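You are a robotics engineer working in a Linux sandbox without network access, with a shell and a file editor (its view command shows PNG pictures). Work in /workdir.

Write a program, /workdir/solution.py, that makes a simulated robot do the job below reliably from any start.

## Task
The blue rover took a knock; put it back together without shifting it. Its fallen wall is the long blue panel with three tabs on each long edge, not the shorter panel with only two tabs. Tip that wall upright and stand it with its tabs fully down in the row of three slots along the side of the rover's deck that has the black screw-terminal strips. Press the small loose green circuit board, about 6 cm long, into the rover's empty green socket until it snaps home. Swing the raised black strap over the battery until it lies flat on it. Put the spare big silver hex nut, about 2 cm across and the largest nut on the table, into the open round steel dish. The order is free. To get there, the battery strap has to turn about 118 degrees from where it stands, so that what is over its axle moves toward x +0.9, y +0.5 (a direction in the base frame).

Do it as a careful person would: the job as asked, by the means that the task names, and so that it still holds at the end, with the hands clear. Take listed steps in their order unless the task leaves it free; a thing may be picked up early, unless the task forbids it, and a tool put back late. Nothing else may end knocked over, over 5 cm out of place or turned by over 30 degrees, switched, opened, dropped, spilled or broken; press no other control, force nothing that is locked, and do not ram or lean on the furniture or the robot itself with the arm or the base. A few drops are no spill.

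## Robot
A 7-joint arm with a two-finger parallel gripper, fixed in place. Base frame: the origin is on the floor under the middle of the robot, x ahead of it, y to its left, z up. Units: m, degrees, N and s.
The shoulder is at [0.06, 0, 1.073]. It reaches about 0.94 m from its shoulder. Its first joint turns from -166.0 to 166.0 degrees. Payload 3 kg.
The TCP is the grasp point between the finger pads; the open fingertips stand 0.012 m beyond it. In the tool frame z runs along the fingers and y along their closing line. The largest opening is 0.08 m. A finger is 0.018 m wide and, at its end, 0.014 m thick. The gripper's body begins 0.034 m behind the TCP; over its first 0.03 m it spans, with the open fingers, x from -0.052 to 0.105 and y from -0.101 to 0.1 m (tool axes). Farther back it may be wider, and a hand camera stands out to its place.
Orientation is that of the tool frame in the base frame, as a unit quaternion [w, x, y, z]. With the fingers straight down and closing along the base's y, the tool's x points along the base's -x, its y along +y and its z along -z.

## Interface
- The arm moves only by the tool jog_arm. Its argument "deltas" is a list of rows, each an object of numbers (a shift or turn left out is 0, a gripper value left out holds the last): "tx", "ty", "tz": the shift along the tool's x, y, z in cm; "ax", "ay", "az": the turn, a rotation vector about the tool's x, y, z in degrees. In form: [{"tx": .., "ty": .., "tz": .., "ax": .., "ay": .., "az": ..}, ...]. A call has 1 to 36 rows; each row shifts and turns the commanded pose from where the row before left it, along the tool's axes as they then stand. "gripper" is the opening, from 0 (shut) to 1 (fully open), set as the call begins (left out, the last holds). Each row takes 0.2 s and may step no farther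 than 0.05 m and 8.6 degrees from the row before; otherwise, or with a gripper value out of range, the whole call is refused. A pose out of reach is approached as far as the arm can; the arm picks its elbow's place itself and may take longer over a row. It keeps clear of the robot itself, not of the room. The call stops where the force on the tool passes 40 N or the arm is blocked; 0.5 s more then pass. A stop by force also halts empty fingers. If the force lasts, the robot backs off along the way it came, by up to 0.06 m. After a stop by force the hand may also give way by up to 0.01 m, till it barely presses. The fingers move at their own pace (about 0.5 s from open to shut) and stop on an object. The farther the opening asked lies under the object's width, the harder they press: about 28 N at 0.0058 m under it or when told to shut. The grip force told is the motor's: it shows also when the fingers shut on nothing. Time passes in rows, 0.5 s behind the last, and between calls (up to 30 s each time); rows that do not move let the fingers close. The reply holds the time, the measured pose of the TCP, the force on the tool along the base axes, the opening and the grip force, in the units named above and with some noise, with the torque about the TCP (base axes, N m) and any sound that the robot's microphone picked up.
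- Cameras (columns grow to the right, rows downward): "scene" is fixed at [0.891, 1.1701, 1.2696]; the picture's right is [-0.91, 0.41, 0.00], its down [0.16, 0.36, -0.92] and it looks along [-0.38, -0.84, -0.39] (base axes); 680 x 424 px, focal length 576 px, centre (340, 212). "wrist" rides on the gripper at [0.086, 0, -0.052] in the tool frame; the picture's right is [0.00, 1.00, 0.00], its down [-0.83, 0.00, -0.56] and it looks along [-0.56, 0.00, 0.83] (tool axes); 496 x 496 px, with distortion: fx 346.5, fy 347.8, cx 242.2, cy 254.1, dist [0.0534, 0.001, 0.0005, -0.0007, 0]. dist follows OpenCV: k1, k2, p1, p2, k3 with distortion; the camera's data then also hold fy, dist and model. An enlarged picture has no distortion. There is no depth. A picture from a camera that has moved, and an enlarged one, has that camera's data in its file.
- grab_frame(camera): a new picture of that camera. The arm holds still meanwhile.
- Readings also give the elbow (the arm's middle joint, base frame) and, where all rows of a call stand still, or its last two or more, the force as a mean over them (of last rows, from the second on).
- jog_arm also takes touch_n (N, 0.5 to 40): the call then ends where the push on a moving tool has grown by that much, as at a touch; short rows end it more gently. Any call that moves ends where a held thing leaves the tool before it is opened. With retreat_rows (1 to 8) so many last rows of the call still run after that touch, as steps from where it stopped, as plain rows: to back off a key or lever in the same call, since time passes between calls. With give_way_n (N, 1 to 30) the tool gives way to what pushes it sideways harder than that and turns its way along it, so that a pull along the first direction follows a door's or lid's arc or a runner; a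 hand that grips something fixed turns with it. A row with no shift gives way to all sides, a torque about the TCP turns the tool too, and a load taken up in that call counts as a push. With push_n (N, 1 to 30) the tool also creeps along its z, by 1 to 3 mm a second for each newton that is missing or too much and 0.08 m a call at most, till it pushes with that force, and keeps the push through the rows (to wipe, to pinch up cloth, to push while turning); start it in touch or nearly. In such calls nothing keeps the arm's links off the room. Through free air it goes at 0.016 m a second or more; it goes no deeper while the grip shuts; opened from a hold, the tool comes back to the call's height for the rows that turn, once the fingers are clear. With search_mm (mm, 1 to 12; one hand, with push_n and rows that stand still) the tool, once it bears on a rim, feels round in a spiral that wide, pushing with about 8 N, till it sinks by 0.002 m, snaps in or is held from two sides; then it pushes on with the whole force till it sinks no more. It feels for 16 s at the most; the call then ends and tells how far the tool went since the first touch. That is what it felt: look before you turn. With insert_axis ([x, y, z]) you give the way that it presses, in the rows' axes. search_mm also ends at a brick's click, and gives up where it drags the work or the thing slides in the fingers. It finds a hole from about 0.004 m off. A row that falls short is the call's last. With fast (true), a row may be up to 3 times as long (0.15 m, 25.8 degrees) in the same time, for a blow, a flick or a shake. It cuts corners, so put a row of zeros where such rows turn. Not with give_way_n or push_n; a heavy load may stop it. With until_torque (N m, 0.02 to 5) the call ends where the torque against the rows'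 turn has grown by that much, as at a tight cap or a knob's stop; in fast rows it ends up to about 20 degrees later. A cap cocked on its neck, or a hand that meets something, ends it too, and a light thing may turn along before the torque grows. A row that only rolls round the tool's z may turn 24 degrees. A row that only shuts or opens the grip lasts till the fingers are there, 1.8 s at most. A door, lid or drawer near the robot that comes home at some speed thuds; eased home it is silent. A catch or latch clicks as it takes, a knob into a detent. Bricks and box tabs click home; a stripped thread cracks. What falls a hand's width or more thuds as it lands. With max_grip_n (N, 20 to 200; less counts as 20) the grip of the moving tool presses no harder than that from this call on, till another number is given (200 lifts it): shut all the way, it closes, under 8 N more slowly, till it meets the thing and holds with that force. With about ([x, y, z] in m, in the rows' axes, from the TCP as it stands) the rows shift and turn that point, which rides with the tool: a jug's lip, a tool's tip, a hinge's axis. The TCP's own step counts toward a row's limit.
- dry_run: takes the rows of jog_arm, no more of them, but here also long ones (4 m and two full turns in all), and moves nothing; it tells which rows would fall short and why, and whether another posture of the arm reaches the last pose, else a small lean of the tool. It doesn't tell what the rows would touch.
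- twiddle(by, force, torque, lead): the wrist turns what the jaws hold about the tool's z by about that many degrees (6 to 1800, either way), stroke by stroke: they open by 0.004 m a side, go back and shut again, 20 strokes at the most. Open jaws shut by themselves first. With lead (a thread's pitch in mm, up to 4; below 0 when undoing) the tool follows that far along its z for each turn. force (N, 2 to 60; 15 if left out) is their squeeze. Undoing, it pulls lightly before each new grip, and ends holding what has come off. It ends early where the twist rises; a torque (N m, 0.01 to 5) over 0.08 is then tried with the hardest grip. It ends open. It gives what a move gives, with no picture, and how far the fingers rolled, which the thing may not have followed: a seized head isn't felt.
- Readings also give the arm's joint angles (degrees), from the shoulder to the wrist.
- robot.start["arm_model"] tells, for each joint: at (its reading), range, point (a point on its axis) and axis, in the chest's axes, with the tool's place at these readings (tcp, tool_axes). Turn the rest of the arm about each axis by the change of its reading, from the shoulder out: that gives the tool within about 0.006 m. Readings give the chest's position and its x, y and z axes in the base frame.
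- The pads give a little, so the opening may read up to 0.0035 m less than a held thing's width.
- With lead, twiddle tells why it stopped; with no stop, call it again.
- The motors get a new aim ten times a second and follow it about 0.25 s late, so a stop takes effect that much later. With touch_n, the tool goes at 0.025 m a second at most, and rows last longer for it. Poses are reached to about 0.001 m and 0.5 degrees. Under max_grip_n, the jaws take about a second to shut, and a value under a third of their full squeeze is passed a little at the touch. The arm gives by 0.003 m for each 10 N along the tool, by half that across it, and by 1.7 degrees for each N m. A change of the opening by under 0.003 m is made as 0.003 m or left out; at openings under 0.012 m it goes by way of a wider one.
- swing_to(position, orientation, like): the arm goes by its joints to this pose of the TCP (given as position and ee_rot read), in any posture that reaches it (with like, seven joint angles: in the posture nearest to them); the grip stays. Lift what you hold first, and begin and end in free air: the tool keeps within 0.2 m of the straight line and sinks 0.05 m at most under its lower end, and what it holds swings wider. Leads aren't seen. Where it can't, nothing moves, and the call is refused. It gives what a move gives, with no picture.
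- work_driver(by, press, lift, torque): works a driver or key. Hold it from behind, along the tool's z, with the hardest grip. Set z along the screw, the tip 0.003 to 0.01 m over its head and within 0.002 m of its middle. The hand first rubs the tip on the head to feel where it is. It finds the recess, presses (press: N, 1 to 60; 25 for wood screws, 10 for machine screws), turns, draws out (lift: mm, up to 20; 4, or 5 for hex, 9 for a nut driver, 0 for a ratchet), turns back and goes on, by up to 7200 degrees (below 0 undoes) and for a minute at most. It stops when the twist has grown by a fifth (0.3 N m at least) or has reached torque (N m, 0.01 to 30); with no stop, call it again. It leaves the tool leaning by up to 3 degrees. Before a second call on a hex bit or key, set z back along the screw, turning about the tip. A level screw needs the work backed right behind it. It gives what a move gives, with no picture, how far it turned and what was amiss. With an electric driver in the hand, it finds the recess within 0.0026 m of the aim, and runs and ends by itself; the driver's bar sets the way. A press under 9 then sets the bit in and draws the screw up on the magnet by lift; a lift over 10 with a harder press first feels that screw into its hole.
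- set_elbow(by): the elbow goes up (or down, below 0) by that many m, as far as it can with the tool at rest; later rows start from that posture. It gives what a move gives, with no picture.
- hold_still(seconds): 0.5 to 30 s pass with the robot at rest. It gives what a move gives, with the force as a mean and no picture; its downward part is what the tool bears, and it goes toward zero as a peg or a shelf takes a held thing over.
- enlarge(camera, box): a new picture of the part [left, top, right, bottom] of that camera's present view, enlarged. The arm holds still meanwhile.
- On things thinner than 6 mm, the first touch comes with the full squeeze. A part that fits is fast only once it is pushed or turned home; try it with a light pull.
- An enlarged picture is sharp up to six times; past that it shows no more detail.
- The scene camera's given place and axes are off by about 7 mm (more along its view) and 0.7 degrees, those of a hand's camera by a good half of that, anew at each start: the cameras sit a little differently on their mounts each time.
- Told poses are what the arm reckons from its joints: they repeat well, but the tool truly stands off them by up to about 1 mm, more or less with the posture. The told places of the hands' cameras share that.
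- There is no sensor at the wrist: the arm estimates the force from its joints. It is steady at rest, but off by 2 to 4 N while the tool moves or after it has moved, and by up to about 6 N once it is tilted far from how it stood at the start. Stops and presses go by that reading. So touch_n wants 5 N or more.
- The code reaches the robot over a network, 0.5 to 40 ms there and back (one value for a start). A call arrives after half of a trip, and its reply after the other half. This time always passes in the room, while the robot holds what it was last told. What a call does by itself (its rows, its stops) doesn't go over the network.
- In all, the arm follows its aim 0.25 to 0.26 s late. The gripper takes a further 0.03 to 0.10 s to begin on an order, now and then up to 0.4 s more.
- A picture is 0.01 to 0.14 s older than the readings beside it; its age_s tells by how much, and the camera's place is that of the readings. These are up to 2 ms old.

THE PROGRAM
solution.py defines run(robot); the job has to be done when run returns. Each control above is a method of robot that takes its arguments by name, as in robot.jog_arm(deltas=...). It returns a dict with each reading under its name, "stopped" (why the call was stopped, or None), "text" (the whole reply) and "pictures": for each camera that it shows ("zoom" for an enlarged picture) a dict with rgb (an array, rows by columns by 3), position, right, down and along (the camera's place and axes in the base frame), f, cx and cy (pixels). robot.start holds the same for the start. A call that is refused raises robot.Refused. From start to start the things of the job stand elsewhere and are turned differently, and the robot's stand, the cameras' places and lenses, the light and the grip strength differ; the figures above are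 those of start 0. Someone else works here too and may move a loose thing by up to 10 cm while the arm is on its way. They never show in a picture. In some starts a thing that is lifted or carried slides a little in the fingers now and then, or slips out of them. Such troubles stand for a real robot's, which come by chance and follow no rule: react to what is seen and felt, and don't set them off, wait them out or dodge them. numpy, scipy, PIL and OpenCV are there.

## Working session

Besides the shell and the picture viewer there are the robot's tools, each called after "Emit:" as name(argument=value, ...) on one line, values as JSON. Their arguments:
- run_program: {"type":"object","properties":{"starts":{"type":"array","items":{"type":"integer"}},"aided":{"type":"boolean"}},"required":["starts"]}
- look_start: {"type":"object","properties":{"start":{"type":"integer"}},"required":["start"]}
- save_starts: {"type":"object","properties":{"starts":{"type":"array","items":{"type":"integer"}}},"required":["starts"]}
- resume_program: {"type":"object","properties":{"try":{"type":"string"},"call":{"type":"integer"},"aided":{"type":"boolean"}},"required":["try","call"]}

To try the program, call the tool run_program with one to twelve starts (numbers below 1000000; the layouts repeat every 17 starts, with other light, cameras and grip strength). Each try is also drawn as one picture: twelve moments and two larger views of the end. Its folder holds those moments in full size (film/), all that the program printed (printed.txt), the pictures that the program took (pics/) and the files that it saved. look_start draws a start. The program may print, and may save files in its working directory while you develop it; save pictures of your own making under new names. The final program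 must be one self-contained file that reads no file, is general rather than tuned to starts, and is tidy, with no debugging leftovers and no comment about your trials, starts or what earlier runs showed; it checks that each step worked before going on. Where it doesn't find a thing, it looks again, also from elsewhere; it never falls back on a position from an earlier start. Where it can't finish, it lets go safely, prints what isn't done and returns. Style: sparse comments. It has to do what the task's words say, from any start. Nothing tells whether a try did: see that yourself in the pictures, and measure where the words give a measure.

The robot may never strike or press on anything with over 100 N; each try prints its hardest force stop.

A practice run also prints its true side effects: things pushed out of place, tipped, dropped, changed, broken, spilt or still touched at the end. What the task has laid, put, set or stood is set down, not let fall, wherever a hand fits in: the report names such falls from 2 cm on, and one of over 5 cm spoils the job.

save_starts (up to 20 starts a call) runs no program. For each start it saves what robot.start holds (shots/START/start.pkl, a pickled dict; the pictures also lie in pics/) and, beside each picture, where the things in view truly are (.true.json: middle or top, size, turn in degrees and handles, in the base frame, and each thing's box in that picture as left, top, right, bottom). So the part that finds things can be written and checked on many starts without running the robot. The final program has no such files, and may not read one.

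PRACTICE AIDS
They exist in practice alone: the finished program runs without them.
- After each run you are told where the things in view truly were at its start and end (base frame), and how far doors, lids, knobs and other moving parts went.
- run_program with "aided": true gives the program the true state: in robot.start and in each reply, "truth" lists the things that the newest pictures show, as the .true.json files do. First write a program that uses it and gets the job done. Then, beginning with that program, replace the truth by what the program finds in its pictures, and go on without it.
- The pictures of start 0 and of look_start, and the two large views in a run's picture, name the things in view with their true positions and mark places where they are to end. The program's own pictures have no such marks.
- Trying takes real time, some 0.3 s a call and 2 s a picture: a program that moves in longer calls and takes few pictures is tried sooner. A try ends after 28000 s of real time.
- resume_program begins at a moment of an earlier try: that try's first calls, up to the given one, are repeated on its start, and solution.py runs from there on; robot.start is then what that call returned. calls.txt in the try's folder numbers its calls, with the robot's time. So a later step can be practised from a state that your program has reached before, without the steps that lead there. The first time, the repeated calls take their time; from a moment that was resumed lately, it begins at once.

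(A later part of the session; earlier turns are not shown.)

```bash
cd /workdir && ls && cat base.py && cat vis.py && cat ba.py && cat c0.py && cat mont.py
```

```text
all.txt
ba.py
base.py
c0.py
e1.py
e2.py
e3.py
e4.py
e5.py
e6.py
e7.py
e8.py
mont.py
pics
runs
shots
solution.py
start0
t.py
v
vis.py
import numpy as np, cv2, pickle
from scipy.spatial.transform import Rotation as Rot

def rotm(q):
    return Rot.from_quat([q[1], q[2], q[3], q[0]]).as_matrix()

def quat(R):
    x, y, z, w = Rot.from_matrix(R).as_quat()
    return [float(w), float(x), float(y), float(z)]

def hand(yaw, lean=0.0):
    """yaw: direction (deg) in which the camera looks; lean>0 tips the camera toward straight down."""
    return (Rot.from_euler('z', yaw, degrees=True) * Rot.from_euler('y', 180 + lean, degrees=True)).as_matrix()

CAM = np.array([0.086, 0, -0.052])

class Arm:
    def __init__(s, robot):
        s.r = robot; s.last = robot.start if 'position' in robot.start else robot.hold_still(seconds=0.5); s.cp, s.cR = s.p, s.R
    @property
    def p(s): return np.array(s.last['position'], float)
    @property
    def R(s): return rotm(s.last['ee_rot'])
    def rows(s, way, step=0.04, turn=7.0, start=None):
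        p, R = s.cp, s.cR
        out = []
        for p1, R1 in way:
            p1 = np.array(p1, float)
            rv = Rot.from_matrix(R.T @ R1).as_rotvec()
            n = max(1, int(np.ceil(max(np.linalg.norm(p1 - p) / step, np.degrees(np.linalg.norm(rv)) / turn))))
            d = (p1 - p) / n
            for i in range(n):
                t = R.T @ d * 100; a = np.degrees(rv / n)
                out.append(dict(tx=float(t[0]), ty=float(t[1]), tz=float(t[2]), ax=float(a[0]), ay=float(a[1]), az=float(a[2])))
                R = R @ Rot.from_rotvec(rv / n).as_matrix()
            p = p1
        return out
    def jog(s, rows, **k):
        for i in range(0, len(rows), 36):
            s.last = s.r.jog_arm(deltas=rows[i:i + 36], **k)
            if s.last['stopped']: break
        return s.last
    def path(s, way, step=0.04, turn=7.0, **k):
        s.jog(s.rows(way, step, turn), **k)
        p, R = way[-1]
        s.cp, s.cR = np.array(p, float), R
        if s.last['stopped'] or 'push_n' in k: s.cp = s.p
        elif np.linalg.norm(s.p - p) > 0.0012 and np.linalg.norm(s.last['ft_force']) < 5: s.cp = s.p
        e = s.p - np.array(p)
        print('go', np.round(p, 4), 'err', np.round(e * 1000, 1), np.round(Rot.from_matrix(s.R @ R.T).as_rotvec(degrees=True), 2), 'F', s.last['ft_force'], 'w', s.last['width'], s.last['grasp_force'], (s.last['stopped'] or '')[:70], s.last.get('sound', ''))
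        return s.last
    def go(s, p, R=None, step=0.04, turn=7.0, **k):
        return s.path([(p, s.cR if R is None else R)], step, turn, **k)
    def tail(s):
        t = s.last['text']; print('   ', t[t.index('chest axes'):].split('\n', 1)[-1] if t.count('\n', t.index('chest axes')) else '', s.last['joint angles'])
    def grip(s, w, **k):
        s.last = s.r.jog_arm(deltas=[{}], gripper=float(np.clip(w / 0.08, 0, 1)), **k)
        print('grip', w, s.last['width'], s.last['grasp_force'], s.last['ft_force'])
    def cam_to(s, target, dist, yaw, lean=34.2):
        R = hand(yaw, lean)
        along = R @ np.array([-0.5626, 0, 0.8267])
        c = np.array(target) - dist * along
        return s.go(c - R @ CAM, R)
    def shot(s, name, box=None, cam='wrist'):
        r = s.r.grab_frame(camera=cam) if box is None else s.r.enlarge(camera=cam, box=box)
        pic = r['pictures']['zoom' if box is not None else cam]
        pic = dict(pic); pic['tcp'] = s.p; pic['R'] = s.R
        pickle.dump(pic, open(name + '.pkl', 'wb'))
        cv2.imwrite(name + '.png', pic['rgb'][..., ::-1])
        return pic, r
    def exact(s, p, R, back=(0, 0, 0.003)):
        p = np.array(p)
        for i in range(4):
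            s.path([(p + back, R @ Rot.from_rotvec([0, 0, 1.2], degrees=True).as_matrix()), (p, R)])
            if np.linalg.norm(s.p - p) < 0.0003 and np.degrees(Rot.from_matrix(s.R @ R.T).magnitude()) < 0.2: break
            s.cp = s.p
            s.cR = Rot.from_rotvec(0.6 * Rot.from_matrix(s.R @ R.T).as_rotvec()).as_matrix() @ R
def dirs(deg):
    a = np.radians(deg)
    return np.array([np.cos(a), np.sin(a), 0]), np.array([np.sin(a), -np.cos(a), 0])
Z = np.array([0, 0, 1.])
def truth(a, name, cam='scene'):
    r = a.r.grab_frame(camera=cam)
    print([{k: v for k, v in t.items() if k in ('name', 'centre', 'yaw', 'tilt', 'now', 'foot_top_z')} for t in r['truth'] if t['name'] in name])
import numpy as np, cv2, pickle, glob, itertools
from scipy.spatial.transform import Rotation as Rot
from scipy.optimize import least_squares
from scipy.sparse import lil_matrix
def load(f):
    p = pickle.load(open(f, 'rb')); p['name'] = f.split('/')[-1][:-4]
    A = np.array([p['right'], p['down'], p['along']]).T
    u, _, vt = np.linalg.svd(A); p['A'] = u @ vt
    p['K'] = np.array([[p['f'], 0, p['cx']], [0, p.get('fy', p['f']), p['cy']], [0, 0, 1.]])
    p['D'] = np.array(p.get('dist', np.zeros(5)), float)
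    p['c'] = np.array(p['position'], float)
    return p
def norm(p, uv):
    return cv2.undistortPoints(np.array(uv, float).reshape(-1, 1, 2), p['K'], p['D']).reshape(-1, 2)
def rays(p, uv):
    n = norm(p, uv); d = np.c_[n, np.ones(len(n))] @ p['A'].T
    return d / np.linalg.norm(d, axis=1)[:, None]
def proj(p, P):
    q = (np.array(P, float).reshape(-1, 3) - p['c']) @ p['A']
    x, y = q[:, 0] / q[:, 2], q[:, 1] / q[:, 2]; k1, k2, p1, p2, k3 = p['D']; r = x * x + y * y
    g = 1 + k1 * r + k2 * r * r + k3 * r ** 3
    return np.c_[(x * g + 2 * p1 * x * y + p2 * (r + 2 * x * x)) * p['K'][0, 0] + p['K'][0, 2], (y * g + p1 * (r + 2 * y * y) + 2 * p2 * x * y) * p['K'][1, 1] + p['K'][1, 2]]
def onplane(p, uv, z):
    d = rays(p, uv); return p['c'] + d * ((z - p['c'][2]) / d[:, 2])[:, None]
def ortho(p, O, U, V, ur, vr, res):
    us = np.arange(ur[0], ur[1], res); vs = np.arange(vr[0], vr[1], res)
    P = np.array(O) + us[None, :, None] * np.array(U) + vs[:, None, None] * np.array(V)
    m = proj(p, P).reshape(len(vs), len(us), 2).astype(np.float32)
    ok = (m > 0).all(2) & (m[..., 0] < p['rgb'].shape[1] - 1) & (m[..., 1] < p['rgb'].shape[0] - 1)
    return cv2.remap(p['rgb'], m[..., 0], m[..., 1], cv2.INTER_CUBIC), ok
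def tri(cs, ds):
    M = sum(np.eye(3) - np.outer(d, d) for d in ds); b = sum((np.eye(3) - np.outer(d, d)) @ c for c, d in zip(cs, ds))
    return np.linalg.solve(M, b)
from vis import *
import sys
d = sys.argv[1]
M = np.array([[0, -0.827, -0.5622], [1, 0, 0], [0, -0.5622, 0.827]]); u, _, vt = np.linalg.svd(M); M = u @ vt
pics = [load(f) for f in sorted(glob.glob(d + '/*.pkl')) if not any(k in f for k in ('scene',))]
for p in pics: p['R'] = p['A'] @ M.T; p['c'] = p['c'] - np.array([0.835, -1.92, -0.27]) * 1e-3
sift = cv2.SIFT_create(enable_precise_upscale=True, contrastThreshold=0.02)
for p in pics:
    g = cv2.cvtColor(p['rgb'], cv2.COLOR_RGB2GRAY)
    k, p['des'] = sift.detectAndCompute(g, None); p['uv'] = np.array([a.pt for a in k]); p['ray'] = rays(p, p['uv'])
bf = cv2.BFMatcher(); obs = []
keys = {}
for p in pics: p['g'] = keys.setdefault(tuple(np.round(p['tcp'], 4)), len(keys))
for i, j in itertools.combinations(range(len(pics)), 2):
    a, b = pics[i], pics[j]
    if a['g'] == b['g']: continue
    o = []
    for m, m2 in bf.knnMatch(a['des'], b['des'], k=2):
        if m.distance > 0.7 * m2.distance: continue
        d1, d2 = a['ray'][m.queryIdx], b['ray'][m.trainIdx]
        if d1 @ d2 > 0.995: continue
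        P = tri([a['c'], b['c']], [d1, d2])
        if not 0.73 < P[2] < 0.9 or np.linalg.norm(np.cross(P - a['c'], d1)) > 0.005: continue
        s = np.hypot(np.linalg.norm(P - a['c']) / a['f'], np.linalg.norm(P - b['c']) / b['f']) * 0.3e3
        o.append((i, j, a['uv'][m.queryIdx], b['uv'][m.trainIdx], s))
    if len(o) > 5: obs += o
I = np.array([o[0] for o in obs]); J = np.array([o[1] for o in obs]); UI = np.array([o[2] for o in obs]); UJ = np.array([o[3] for o in obs]); S = np.array([o[4] for o in obs])
G = len(keys)
def cams(x):
    out = []
    for p in pics:
        e = x[8 + 6 * p['g']: 14 + 6 * p['g']]
        c = p['c'] + p['R'] @ x[:3] * 1e-3 + e[:3] * 1e-3
        A = Rot.from_rotvec(e[3:], degrees=True).as_matrix() @ p['R'] @ Rot.from_rotvec(x[3:6], degrees=True).as_matrix() @ M
        K = p['K'].copy(); K[:2, 2] -= x[7] if p['D'].any() else x[6]
        out.append(dict(p, c=c, A=A, K=K))
    return out
def res(x, w):
    cs = cams(x); di = np.zeros((len(I), 3)); dj = di.copy()
    for k, p in enumerate(cs):
        if (I == k).any(): di[I == k] = rays(p, UI[I == k])
        if (J == k).any(): dj[J == k] = rays(p, UJ[J == k])
    C = np.array([p['c'] for p in cs]); n = np.cross(di, dj); n /= np.linalg.norm(n, axis=1)[:, None]
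    r = ((C[I] - C[J]) * n).sum(1) * 1e3 / S
    r = np.sign(r) * np.sqrt(np.log1p((r / w[1]) ** 2)) * w[1]
    e = x[8:].reshape(G, 6)
    return np.r_[r, x[:3] / 5, x[3:6] / 0.5, x[6:8] / 1, (e[:, :3] / 0.3 * w[0]).ravel(), (e[:, 3:] / 0.05 * w[0]).ravel()]
for w in (100, 1):
    x = np.zeros(8 + 6 * G)
    for sc in (10, 3, 1):
        s = least_squares(res, x, args=((w, sc),), max_nfev=20); x = s.x
    r = res(x, (w, 1000))[:len(I)]
    print(w, np.round(x[:8], 3), 'med', np.median(abs(r)), (abs(r) < 3).mean())
    if w == 1: print(np.round(x[8:].reshape(G, 6), 2))
pickle.dump({p['name']: {k: v for k, v in p.items() if k not in ('des', 'uv', 'ray')} for p in cams(x)}, open(d + '/cal.pk', 'wb'))
from vis import *
P=pickle.load(open('runs/003_start0/cal.pk','rb'))
M = np.array([[0, -0.827, -0.5622], [1, 0, 0], [0, -0.5622, 0.827]]); u, _, vt = np.linalg.svd(M); M = u @ vt
def cal(p):
    R=p['A']@M.T; p['c']=p['c']-np.array([0.835,-1.92,-0.27])*1e-3+R@np.array([-1.58,-0.14,-1.0])*1e-3
    p['A']=R@Rot.from_rotvec([0.246,-0.153,-0.137],degrees=True).as_matrix()@M; p['K'][:2,2]-=0.45; return p
def grid(im,u0,v0,res,step=10):
    im=(255*(im/255)**0.7).astype(np.uint8)
    for k in range(-200,200,step):
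        q=int(round((k*1e-3-u0)/res)); cv2.putText(im,str(k),(q-10,12),0,0.35,(255,255,0),1); cv2.line(im,(q,14),(q,24),(255,255,0))
        q=int(round((k*1e-3-v0)/res)); cv2.putText(im,str(k),(0,q+4),0,0.35,(255,255,0),1); cv2.line(im,(30,q),(40,q),(255,255,0))
    return im
if __name__=='__main__':
    a=np.radians(119.7); U=np.array([np.cos(a),np.sin(a),0]); V=np.array([np.sin(a),-np.cos(a),0])
    O=np.array([0.508,0.282,0.825]); res=0.00015
    acc=0;W=0
    for n in ('slot0','slot1','slot2'):
        im,ok=ortho(P[n],O,U,V,(-0.14,0.14),(-0.025,0.025),res)
        w=cv2.distanceTransform(ok.astype(np.uint8),cv2.DIST_L2,3)[...,None]**2
        acc=acc+im*w;W=W+w
    A=grid(acc/(W+1e-6),-0.14,-0.025,res)
    p=cal(load('runs/002_start0/panel_z.pkl'))
    a=np.radians(120); U=np.array([np.cos(a),np.sin(a),0]); V=np.array([np.sin(a),-np.cos(a),0])
    im,ok=ortho(p,[0.269,0.518,0.7527],U,V,(-0.14,0.14),(-0.045,0.045),res)
    B=grid(im,-0.14,-0.045,res)
    cv2.imwrite('v/m.png',np.vstack([A,B])[...,::-1])
import sys, cv2, numpy as np
out, cols, files = sys.argv[1], int(sys.argv[2]), sys.argv[3:]
ims = [cv2.imread(f) for f in files]
h = max(i.shape[0] for i in ims); w = max(i.shape[1] for i in ims)
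g = []
for f, i in zip(files, ims):
    c = np.zeros((h, w, 3), np.uint8); c[:i.shape[0], :i.shape[1]] = i
    cv2.putText(c, f.split('/')[-1][:-4], (4, 14), 0, 0.45, (0, 255, 255), 1); g.append(c)
while len(g) % cols: g.append(np.zeros_like(g[0]))
cv2.imwrite(out, np.vstack([np.hstack(g[i:i + cols]) for i in range(0, len(g), cols)]))
print([i.shape for i in ims])
```

```bash
cd /workdir && ls runs runs/003_start0 shots/0 shots/0/pics && cat shots/0/pics/000_scene.true.json | head -120 && ls e*.py && wc -l e*.py
```

```text
runs:
002_start0
003_start0
004_start0
005_start0
006_start0
007_start0
008_start0
009_start0
010_start0

runs/003_start0:
board_obl.pkl
board_obl.png
board_side.pkl
board_side.png
board_top.pkl
board_top.png
cal.pk
calls.txt
film
film.png
nut_top.pkl
nut_top.png
pics
printed.txt
r00.pkl
r00.png
r01.pkl
r01.png
r02.pkl
r02.png
r10.pkl
r10.png
r11.pkl
r11.png
r12.pkl
r12.png
r20.pkl
r20.png
r21.pkl
r21.png
r22.pkl
r22.png
rover.pkl
rover.png
slot0.pkl
slot0.png
slot1.pkl
slot1.png
slot2.pkl
slot2.png
slots.pkl
slots.png
sock.pkl
sock.png
sock2.pkl
sock2.png
sock3.pkl
sock3.png
sock_obl.pkl
sock_obl.png
sock_side.pkl
sock_side.png
sock_top.pkl
sock_top.png
solution.py
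strap.pkl
strap.png
strap_back.pkl
strap_back.png
strap_side.pkl
strap_side.png

shots/0:
pics
start.pkl

shots/0/pics:
000_scene.json
000_scene.png
000_scene.true.json
000_wrist.json
000_wrist.png
000_wrist.true.json
{"time_s": 0.0, "things": [{"name": "slotted wall panel", "centre": [0.269, 0.518, 0.746], "size": [0.262, 0.013, 0.073], "yaw": -60.0, "tilt": 90, "foot_top_z": [0.74, 0.753], "box": [443, 274, 602, 338]}, {"name": "far deck slots", "top": [0.508, 0.282, 0.812], "size": [0.27, 0.014], "yaw": 120.0}, {"name": "rover chassis", "centre": [0.574, 0.429, 0.805], "size": [0.525, 0.344, 0.131], "yaw": 120.0, "tilt": 0, "foot_top_z": [0.739, 0.87], "box": [150, 209, 426, 424]}, {"name": "battery strap", "centre": [0.61, 0.269, 0.88], "handles": [[0.606, 0.267, 0.903]], "moves": "turns", "axis": [0.5, -0.86, 0.0], "pivot": [0.624, 0.277, 0.853], "now": 120.0, "shut_open": [-3.0, 170.0], "box": [265, 194, 284, 230]}, {"name": "nut", "centre": [0.403, 0.615, 0.744], "size": [0.019, 0.016, 0.008], "yaw": 135.0, "tilt": 0, "foot_top_z": [0.74, 0.748], "box": [481, 351, 495, 363]}, {"name": "steel parts dish", "centre": [0.322, 0.7, 0.752], "size": [0.09, 0.088, 0.023], "yaw": -138.0, "tilt": 0, "foot_top_z": [0.74, 0.763], "box": [540, 346, 610, 394]}, {"name": "work lamp switch", "centre": [0.113, 0.585, 0.774], "handles": [[0.113, 0.585, 0.775]], "moves": "slides", "axis": [-0.71, 0.71, 0.0], "now": 0.008, "shut_open": [0.0, 0.008], "box": [616, 285, 622, 292]}, {"name": "work lamp cord", "centre": [0.077, 0.701, 0.754], "corners": [[0.088, 0.598, 0.752], [0.125, 0.677, 0.744], [0.047, 0.758, 0.745], [0.019, 0.733, 0.793]], "top_z": 0.8, "box": [635, 298, 680, 346]}]}e1.py
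e2.py
e3.py
e4.py
e5.py
e6.py
e7.py
e8.py
   19 e1.py
   44 e2.py
   31 e3.py
   22 e4.py
   41 e5.py
   18 e6.py
   26 e7.py
   19 e8.py
  220 total
```

View /workdir/start0/pics/000_scene.png

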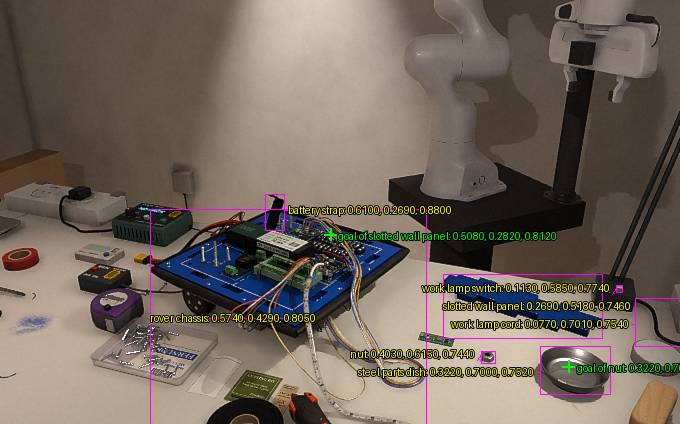

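```bash
cd /workdir && head -c 7000 all.txt; echo; cat e4.py e5.py e6.py e7.py e8.py
```

```text
== 0 [0.0779, 0.4304, 1.0769] [0.0, 0.0, 1.0, 0.0] [-0.0, 0.0001, 1.0729] [67.1, -21.7, 19.2, 139.3, 7.9, 61.5, 81.2] [0.891  1.1701 1.2696] [-0.3788 -0.8377 -0.3934] 575.5 [0.06, 0.0, 0.0]
    {'name': 'slotted wall panel', 'centre': [0.269, 0.518, 0.746], 'size': [0.262, 0.013, 0.073], 'yaw': -60.0, 'tilt': 90, 'foot_top_z': [0.74, 0.753]}
    {'name': 'far deck slots', 'top': [0.508, 0.282, 0.812], 'size': [0.27, 0.014], 'yaw': 120.0}
    {'name': 'rover chassis', 'centre': [0.574, 0.429, 0.805], 'size': [0.525, 0.344, 0.131], 'yaw': 120.0, 'tilt': 0, 'foot_top_z': [0.739, 0.87]}
    {'name': 'battery strap', 'centre': [0.61, 0.269, 0.88], 'handles': [[0.606, 0.267, 0.903]], 'moves': 'turns', 'axis': [0.5, -0.86, 0.0], 'pivot': [0.624, 0.277, 0.853], 'now': 120.0, 'shut_open': [-3.0, 170.0]}
    {'name': 'nut', 'centre': [0.403, 0.615, 0.744], 'size': [0.019, 0.016, 0.008], 'yaw': 135.0, 'tilt': 0, 'foot_top_z': [0.74, 0.748]}
    {'name': 'steel parts dish', 'centre': [0.322, 0.7, 0.752], 'size': [0.09, 0.088, 0.023], 'yaw': -138.0, 'tilt': 0, 'foot_top_z': [0.74, 0.763]}
    {'name': 'work lamp switch', 'centre': [0.113, 0.585, 0.774], 'handles': [[0.113, 0.585, 0.775]], 'moves': 'slides', 'axis': [-0.71, 0.71, 0.0], 'now': 0.008, 'shut_open': [0.0, 0.008]}
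    {'name': 'work lamp cord', 'centre': [0.077, 0.701, 0.754], 'corners': [[0.088, 0.598, 0.752], [0.125, 0.677, 0.744], [0.047, 0.758, 0.745], [0.019, 0.733, 0.793]], 'top_z': 0.8}
== 1 [0.3206, 0.3645, 1.1375] [0.0, 0.0, 1.0, 0.001] [-0.0, -0.0, 1.0729] [53.2, -19.8, 1.1, 129.8, 0.4, 69.9, 54.1] [1.2378 0.7856 1.3069] [-0.7963 -0.3953 -0.4579] 535.5 [0.06, 0.0, 0.0]
    {'name': 'slotted wall panel', 'centre': [0.269, 0.518, 0.746], 'size': [0.262, 0.013, 0.073], 'yaw': -60.0, 'tilt': 90, 'foot_top_z': [0.74, 0.753]}
    {'name': 'far deck slots', 'top': [0.508, 0.282, 0.812], 'size': [0.27, 0.014], 'yaw': 120.0}
    {'name': 'rover chassis', 'centre': [0.574, 0.429, 0.805], 'size': [0.525, 0.344, 0.131], 'yaw': 120.0, 'tilt': 0, 'foot_top_z': [0.739, 0.87]}
    {'name': 'battery strap', 'centre': [0.61, 0.269, 0.88], 'handles': [[0.606, 0.267, 0.903]], 'moves': 'turns', 'axis': [0.5, -0.86, 0.0], 'pivot': [0.624, 0.277, 0.853], 'now': 120.0, 'shut_open': [-3.0, 170.0]}
    {'name': 'nut', 'centre': [0.403, 0.615, 0.744], 'size': [0.019, 0.016, 0.008], 'yaw': 135.0, 'tilt': 0, 'foot_top_z': [0.74, 0.748]}
    {'name': 'steel parts dish', 'centre': [0.332, 0.709, 0.752], 'size': [0.09, 0.088, 0.023], 'yaw': 137.0, 'tilt': 0, 'foot_top_z': [0.74, 0.763]}
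    {'name': 'motor nut', 'centre': [0.573, 0.241, 0.827], 'size': [0.01, 0.01, 0.003], 'yaw': 120.0, 'tilt': 0, 'foot_top_z': [0.825, 0.828]}
    {'name': 'rover battery', 'centre': [0.636, 0.307, 0.839], 'size': [0.164, 0.046, 0.028], 'yaw': 120.0, 'tilt': 0, 'foot_top_z': [0.825, 0.853]}
== 2 [0.4126, -0.0097, 1.1105] [-0.001, 0.0, 1.0, 0.0] [-0.0001, 0.0001, 1.0731] [-0.3, -36.9, -1.1, 147.5, -0.7, 69.4, -0.9] [1.0885 0.9709 1.2108] [-0.7025 -0.6388 -0.3136] 582.5 [0.06, 0.0, 0.0]
    {'name': 'slotted wall panel', 'centre': [0.198, 0.518, 0.746], 'size': [0.262, 0.013, 0.073], 'yaw': -60.0, 'tilt': 90, 'foot_top_z': [0.74, 0.753]}
    {'name': 'rover chassis', 'centre': [0.504, 0.429, 0.805], 'size': [0.525, 0.344, 0.131], 'yaw': 120.0, 'tilt': 0, 'foot_top_z': [0.739, 0.87]}
    {'name': 'battery strap', 'centre': [0.54, 0.269, 0.88], 'handles': [[0.536, 0.267, 0.903]], 'moves': 'turns', 'axis': [0.5, -0.86, 0.0], 'pivot': [0.553, 0.277, 0.853], 'now': 120.0, 'shut_open': [-3.0, 170.0]}
    {'name': 'nut', 'centre': [0.332, 0.615, 0.744], 'size': [0.019, 0.016, 0.008], 'yaw': 135.0, 'tilt': 0, 'foot_top_z': [0.74, 0.748]}
    {'name': 'steel parts dish', 'centre': [0.283, 0.72, 0.752], 'size': [0.09, 0.088, 0.023], 'yaw': -36.0, 'tilt': 0, 'foot_top_z': [0.74, 0.763]}
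    {'name': 'motor nut', 'centre': [0.517, 0.214, 0.827], 'size': [0.01, 0.009, 0.003], 'yaw': 120.0, 'tilt': 0, 'foot_top_z': [0.825, 0.828]}
    {'name': 'drive wheel', 'centre': [0.484, 0.212, 0.778], 'moves': 'turns', 'axis': [-0.86, -0.5, 0.0], 'pivot': [0.494, 0.218, 0.778], 'now': 0.0, 'shut_open': [0.0, 360.0]}
    {'name': 'balance board', 'centre': [0.59, 0.032, 0.744], 'size': [0.03, 0.04, 0.008], 'yaw': 135.0, 'tilt': 0, 'foot_top_z': [0.74, 0.748]}
    {'name': 'balance wire', 'centre': [0.622, 0.156, 0.798], 'corners': [[0.689, 0.091, 0.743], [0.689, 0.091, 0.743], [0.589, 0.23, 0.853], [0.577, 0.204, 0.859]], 'top_z': 0.859}
    {'name': 'balance board lead', 'centre': [0.624, 0.003, 0.746], 'corners': [[0.601, 0.021, 0.744], [0.649, -0.012, 0.752], [0.649, -0.012, 0.752], [0.601, 0.021, 0.744]], 'top_z': 0.752}
== 3 [0.1675, 0.5156, 1.0453] [0.001, -0.002, 1.0, -0.001] [-0.0, 0.0002, 1.0731] [77.5, -2.0, 0.7, 124.8, -0.1, 57.1, 78.1] [1.3178 0.673  1.1221] [-0.9048 -0.3609 -0.226 ] 582.5 [0.06, 0.0, 0.0]
    {'name': 'slotted wall panel', 'centre': [0.269, 0.447, 0.746], 'size': [0.262, 0.013, 0.073], 'yaw': -60.0, 'tilt': 90, 'foot_top_z': [0.74, 0.753]}
    {'name': 'far deck slots', 'top': [0.508, 0.211, 0.812], 'size': [0.27, 0.014], 'yaw': 120.0}
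    {'name': 'rover chassis', 'centre': [0.574, 0.358, 0.805], 'size': [0.525, 0.344, 0.131], 'yaw': 120.0, 'tilt': 0, 'foot_top_z': [0.739, 0.87]}
    {'name': 'battery strap', 'centre': [0.61, 0.198, 0.88], 'handles': [[0.606, 0.196, 0.903]], 'moves': 'turns', 'axis': [0.5, -0.86, 0.0], 'pivot': [0.624, 0.206, 0.853], 'now': 120.0, 'shut_open': [-3.0, 170.0]}
    {'name': 'nut', 'centre': [0.403, 0.544, 0.744], 'size': [0.019, 0.016, 0.008], 'yaw': 135.0, 'tilt': 0, 'foot_top_z': [0.74, 0.748]}
    {'name': 'steel parts dish', 'centre': [0.359, 0.651, 0.752], 'size': [0.09, 0.088, 0.023], 'yaw': -41.0, 'tilt': 0, 'foot_top_z': [0.74, 0.763]}
    {'name': 'work lamp switch', 'centre': [0.113, 0.515, 0.774], 'handles': [[0.113, 0.515, 0.775]], 'moves': 'slides', 'axis': [-0.71, 0.71, 0.0], 'now': 0.008, 'shut_open': [0.0, 0.008]}
    {'name': 'alcohol pad tin', 'centre': [0.184, 0.651, 0.749], 'size': [0.066, 0.066, 0.018], 'yaw': 135.0, 'tilt': 0, 'foot_top_z': [0.74, 0.757]}
    {'name': 'work lamp cord', 'centre': [0.077, 0.63, 0.754], 'corners': [[0.088, 0.528, 0.752], [0.125, 0.606, 0.744], [0.047, 0.688, 0.745], [0.019, 0.663, 0.793]], 'top_z': 0.8}
    {'name': 'work lamp plug', 'centre': [-0.002, 0.641, 0.782], 'size': [0.036, 0.04, 0.043], 'yaw': 135.0, 'tilt': 0, 'foot_top_z': [0.76, 0.803]}
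    {'name': 'brass wool', 'centre': [0.17, 0.735, 0.76], 'moves': 'slides', 'axis': [0.0, 0.0, -1.0], 'now': -0.0, 'shut_open': [0.0, 0.011]}
    {'name': 'brass wool pot', 'centre': [0.17, 0.735, 0.752], 'size': [0.064, 0.064, 0.025], 'yaw': 135.0, 'tilt': 0, 'foot_top_z': [0.74, 0.765]}
    {'name': 'nail brush', 'centre': [0.297, 0.735, 0.757], 'size': [0.095, 0.036, 0.034], 'yaw': -155.0, 'tilt': 0, 'foot_top_z': [0.74, 0.774]}
    {'name': 'soldering station plug', 'centre': [-0.076, 0.716, 0.782], 'size': [0.036, 0.04, 0.
def run(robot):
    a = Arm(robot)
    a.go([0.35, 0.40, 1.1])
    T = np.array([0.508, 0.282, 0.95]); R = hand(-60)
    a.go(T + [0, 0, 0.1], R)
    a.go(T, R)
    rng = np.random.default_rng(0)
    for d in (0.002, 0.005, 0.02):
        for i in range(4):
            v = rng.normal(size=3); v *= d / np.linalg.norm(v)
            a.path([(T + v, R), (T, R)])
    print('descent')
    for i in range(10):
        a.go(T - [0, 0, 0.0015 * (i + 1)], R)
    print('yaw')
    for y in (0.2, 0.4, 0.6, 0.8, 1.0, 0, 3, 0, -3, 0):
        a.go(T, hand(-60 + y))
    print('wiggle')
    for y in (0.2, 0.4, 0.6, 0):
        a.path([(T, hand(-60 + y + 2)), (T, hand(-60 + y))])
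    for i in range(3):
        a.jog([{}] * 5); a.go(T)
def dirs(deg):
    a = np.radians(deg)
    return np.array([np.cos(a), np.sin(a), 0]), np.array([np.sin(a), -np.cos(a), 0])
Z = np.array([0, 0, 1.])
def truth(a, name):
    r = a.r.grab_frame(camera='scene')
    print([{k: v for k, v in t.items() if k in ('name', 'centre', 'yaw', 'tilt', 'now', 'foot_top_z')} for t in r['truth'] if t['name'] in name])
def run(robot):
    a = Arm(robot)
    U, V = dirs(120.35)
    a.go([0.35, 0.40, 1.05])
    H = np.array([0.624, 0.277, 0.853]); R = hand(30.35)
    tip = lambda v, z: H + V * v + Z * (z + 0.012)
    a.go(tip(-0.05, 0.09), R, gripper=0)
    a.go(tip(-0.048, 0.034), R); a.shot('s0')
    a.go(tip(-0.02, 0.034), R, step=0.005, touch_n=10); a.shot('s1'); truth(a, ['battery strap'])
    a.go(tip(0.005, 0.034), R, step=0.005, touch_n=10); a.shot('s2'); truth(a, ['battery strap'])
    a.go(tip(0.025, 0.028), R, step=0.005, touch_n=10); a.shot('s3'); truth(a, ['battery strap'])
    a.go(tip(0.030, -0.003), R, step=0.003, touch_n=8); a.tail(); a.shot('s4'); truth(a, ['battery strap'])
    a.jog([{}] * 4, push_n=8); a.cp = a.p; a.tail(); print(a.p, a.last['ft_force']); truth(a, ['battery strap'])
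    a.go(tip(0.03, 0.09), R); a.shot('s5'); truth(a, ['battery strap', 'rover chassis'])
    U, V = dirs(120)
    C = np.array([0.269, 0.518, 0.74]); w = -V; lean = 35.0
    a.go(C + Z * 0.2 + V * 0.1, hand(120), gripper=0.06 / 0.08)
    R = hand(210, lean); t = R[:, 2]
    G = C + U * 0.0065 + w * (0.025 + 0.0084) + Z * 0.0062 - 0.012 * t
    a.go(G - t * 0.04 + Z * 0.05, R); a.tail()
    a.go(G - t * 0.04, R); a.shot('p0')
    a.go(G, R, step=0.004, touch_n=8); a.shot('p1'); a.shot('p1s', [400, 180, 680, 355], 'scene')
    a.grip(0); a.shot('p2')
    E = C - w * 0.0365
    for ang in (30, 60, 90):
        way = []
        for q in np.arange(ang - 24, ang + 1, 6):
            Q = Rot.from_rotvec(np.cross(w, Z) * np.radians(q)).as_matrix()
            way.append((E + Q @ (G - E) + Z * 0.003, Q @ R))
        a.path(way); a.tail(); truth(a, ['slotted wall panel']); a.shot(f'pt{ang}'); a.shot(f'pt{ang}s', [400, 180, 680, 355], 'scene')
    a.go(a.cp - Z * 0.008, step=0.002, touch_n=5); truth(a, ['slotted wall panel'])
    a.grip(0.06); truth(a, ['slotted wall panel'])
    a.go(a.cp + Z * 0.03 - a.cR[:, 2] * 0.02)
    a.go(a.cp + Z * 0.05); truth(a, ['slotted wall panel']); a.shot('p9'); a.shot('p9s', [400, 180, 680, 355], 'scene')
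def run(robot):
    a = Arm(robot)
    U, V = dirs(120)
    C = np.array([0.308, 0.540, 0.74])
    a.go(C + Z * 0.17, hand(120), gripper=0.5); a.shot('u0')
    a.exact(C + Z * 0.1, hand(120)); a.shot('u1')
    a.go(C + Z * 0.053, step=0.01)
    a.grip(0); a.shot('u2')
    a.go(C + Z * 0.11, step=0.01); a.last = robot.hold_still(seconds=0.5); print(a.last['text'][-400:]); a.shot('u3')
    a.go(C + Z * 0.2)
    U, V = dirs(120.35)
    S = np.array([0.508, 0.282, 0]) - 0.007 * U; R = hand(-59.65)
    a.go(S + Z * 0.96, R); a.tail()
    a.exact(S + Z * 0.885, R); a.shot('u4'); truth(a, ['slotted wall panel'], 'wrist')
    a.go(S + Z * 0.860, R, step=0.0015, touch_n=6); a.tail(); a.shot('u5'); truth(a, ['slotted wall panel'], 'wrist')
    a.jog([{}] * 5, push_n=10, search_mm=3); print(a.last['text']); truth(a, ['slotted wall panel'], 'wrist')
    a.grip(0.04); a.cp = a.p
    a.go(a.cp + Z * 0.08); truth(a, ['slotted wall panel', 'rover chassis'], 'wrist'); a.shot('u6')
def tell(a):
    print('    ', a.p, a.last['ft_force'], a.last.get('mean force'), {k: v for k, v in a.last.items() if k not in ('text', 'truth', 'pictures', 'clock', 'position', 'ee_rot', 'ft_force', 'ft_torque', 'width', 'grasp_force', 'joint angles', 'elbow', 'chest position', 'chest axes', 'mean force', 'stopped') and 'allow' not in k})
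def run(robot):
    a = Arm(robot)
    a.go([0.35, 0.40, 1.05])
    B = np.array([0.446, 0.544, 0.74]); R = hand(-45)
    a.go(B + Z * 0.15, R, gripper=0.035 / 0.08); a.tail()
    a.exact(B + Z * 0.06, R); a.shot('b0')
    a.go(B + Z * 0.017, R, step=0.01)
    a.go(B + Z * 0.008, R, step=0.0012, touch_n=5); tell(a); a.shot('b1')
    a.grip(0); tell(a); a.shot('b2')
    a.go(a.cp + Z * 0.05, step=0.01); a.shot('b3'); truth(a, ['controller module'], 'wrist')
    a.go(B + Z * 0.18)
    U, V = dirs(120.35); R = hand(-59.65)
    K = np.array([0.508, 0.282, 0.825]) + U * 0.0454 + V * 0.1791; print(K)
    a.go(K + Z * 0.095, R); a.shot('b4')
    a.exact(K + Z * 0.042, R); a.shot('b5'); truth(a, ['controller module'], 'wrist')
    a.go(K + Z * 0.028, R, step=0.0012, touch_n=5); tell(a); a.shot('b6'); truth(a, ['controller module'], 'wrist')
    a.jog([{}] * 5, push_n=10); tell(a); truth(a, ['controller module'], 'wrist')
    a.grip(0.027); tell(a); truth(a, ['controller module'], 'wrist'); a.shot('b7')
    a.cp = a.p; a.go(a.p + Z * 0.04); a.shot('b8'); a.grip(0)
    a.exact(K + Z * 0.045, R)
    a.go(K + Z * 0.028, R, step=0.0012, touch_n=5); tell(a); a.shot('b9')
    for f in (6, 10, 15, 20, 25, 30):
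        a.jog([{}] * 5, push_n=f); tell(a); truth(a, ['controller module'], 'wrist')
    a.cp = a.p; a.go(a.p + Z * 0.06, gripper=0.5); a.shot('b10'); truth(a, ['controller module', 'rover chassis'], 'wrist')
def tell(a):
    print('    ', a.p, a.last['ft_force'], a.last.get('heard'))
def run(robot):
    a = Arm(robot)
    U, V = dirs(120.35); R = hand(YAW)
    K = np.array([0.508, 0.282, 0.825]) + U * 0.0454 + V * 0.1791
    a.go(K + Z * 0.095, hand(-59.65))
    if YAW > 0: a.go(K + Z * 0.095, hand(30)); a.go(K + Z * 0.095, R)
    K1 = K + U * DU + V * DV
    a.exact(K1 + Z * 0.042, R)
    a.go(K1 + Z * 0.028, R, step=0.0012, touch_n=5); tell(a)
    a.grip(0.027); tell(a); truth(a, ['controller module'], 'wrist')
    a.go(a.p + Z * 0.03); a.grip(0)
    a.go(K + Z * 0.045, R)
    a.go(K + Z * 0.028, R, step=0.0012, touch_n=5); tell(a)
    for f in (10, 15, 20, 25, 30):
        a.jog([{}] * 5, push_n=f); tell(a)
        if a.last.get('heard'): break
    a.cp = a.p; a.go(a.p + Z * 0.08, gripper=0.5); a.shot('b10'); truth(a, ['controller module', 'rover chassis'], 'wrist')
```

```bash
cd /workdir && python3 - <<'E'
import cv2, numpy as np
ims=[cv2.resize(cv2.imread(f'shots/{i}/pics/000_scene.png'),None,fx=0.7,fy=0.7,interpolation=cv2.INTER_AREA) for i in range(17)]
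for i,m in enumerate(ims): cv2.putText(m,str(i),(4,18),0,0.6,(0,255,255),2)
ims+= [np.zeros_like(ims[0])]*3
cv2.imwrite('v/m.png',np.vstack([np.hstack(ims[i:i+4]) for i in range(0,20,4)]))
E
```

```text
(no output)
```

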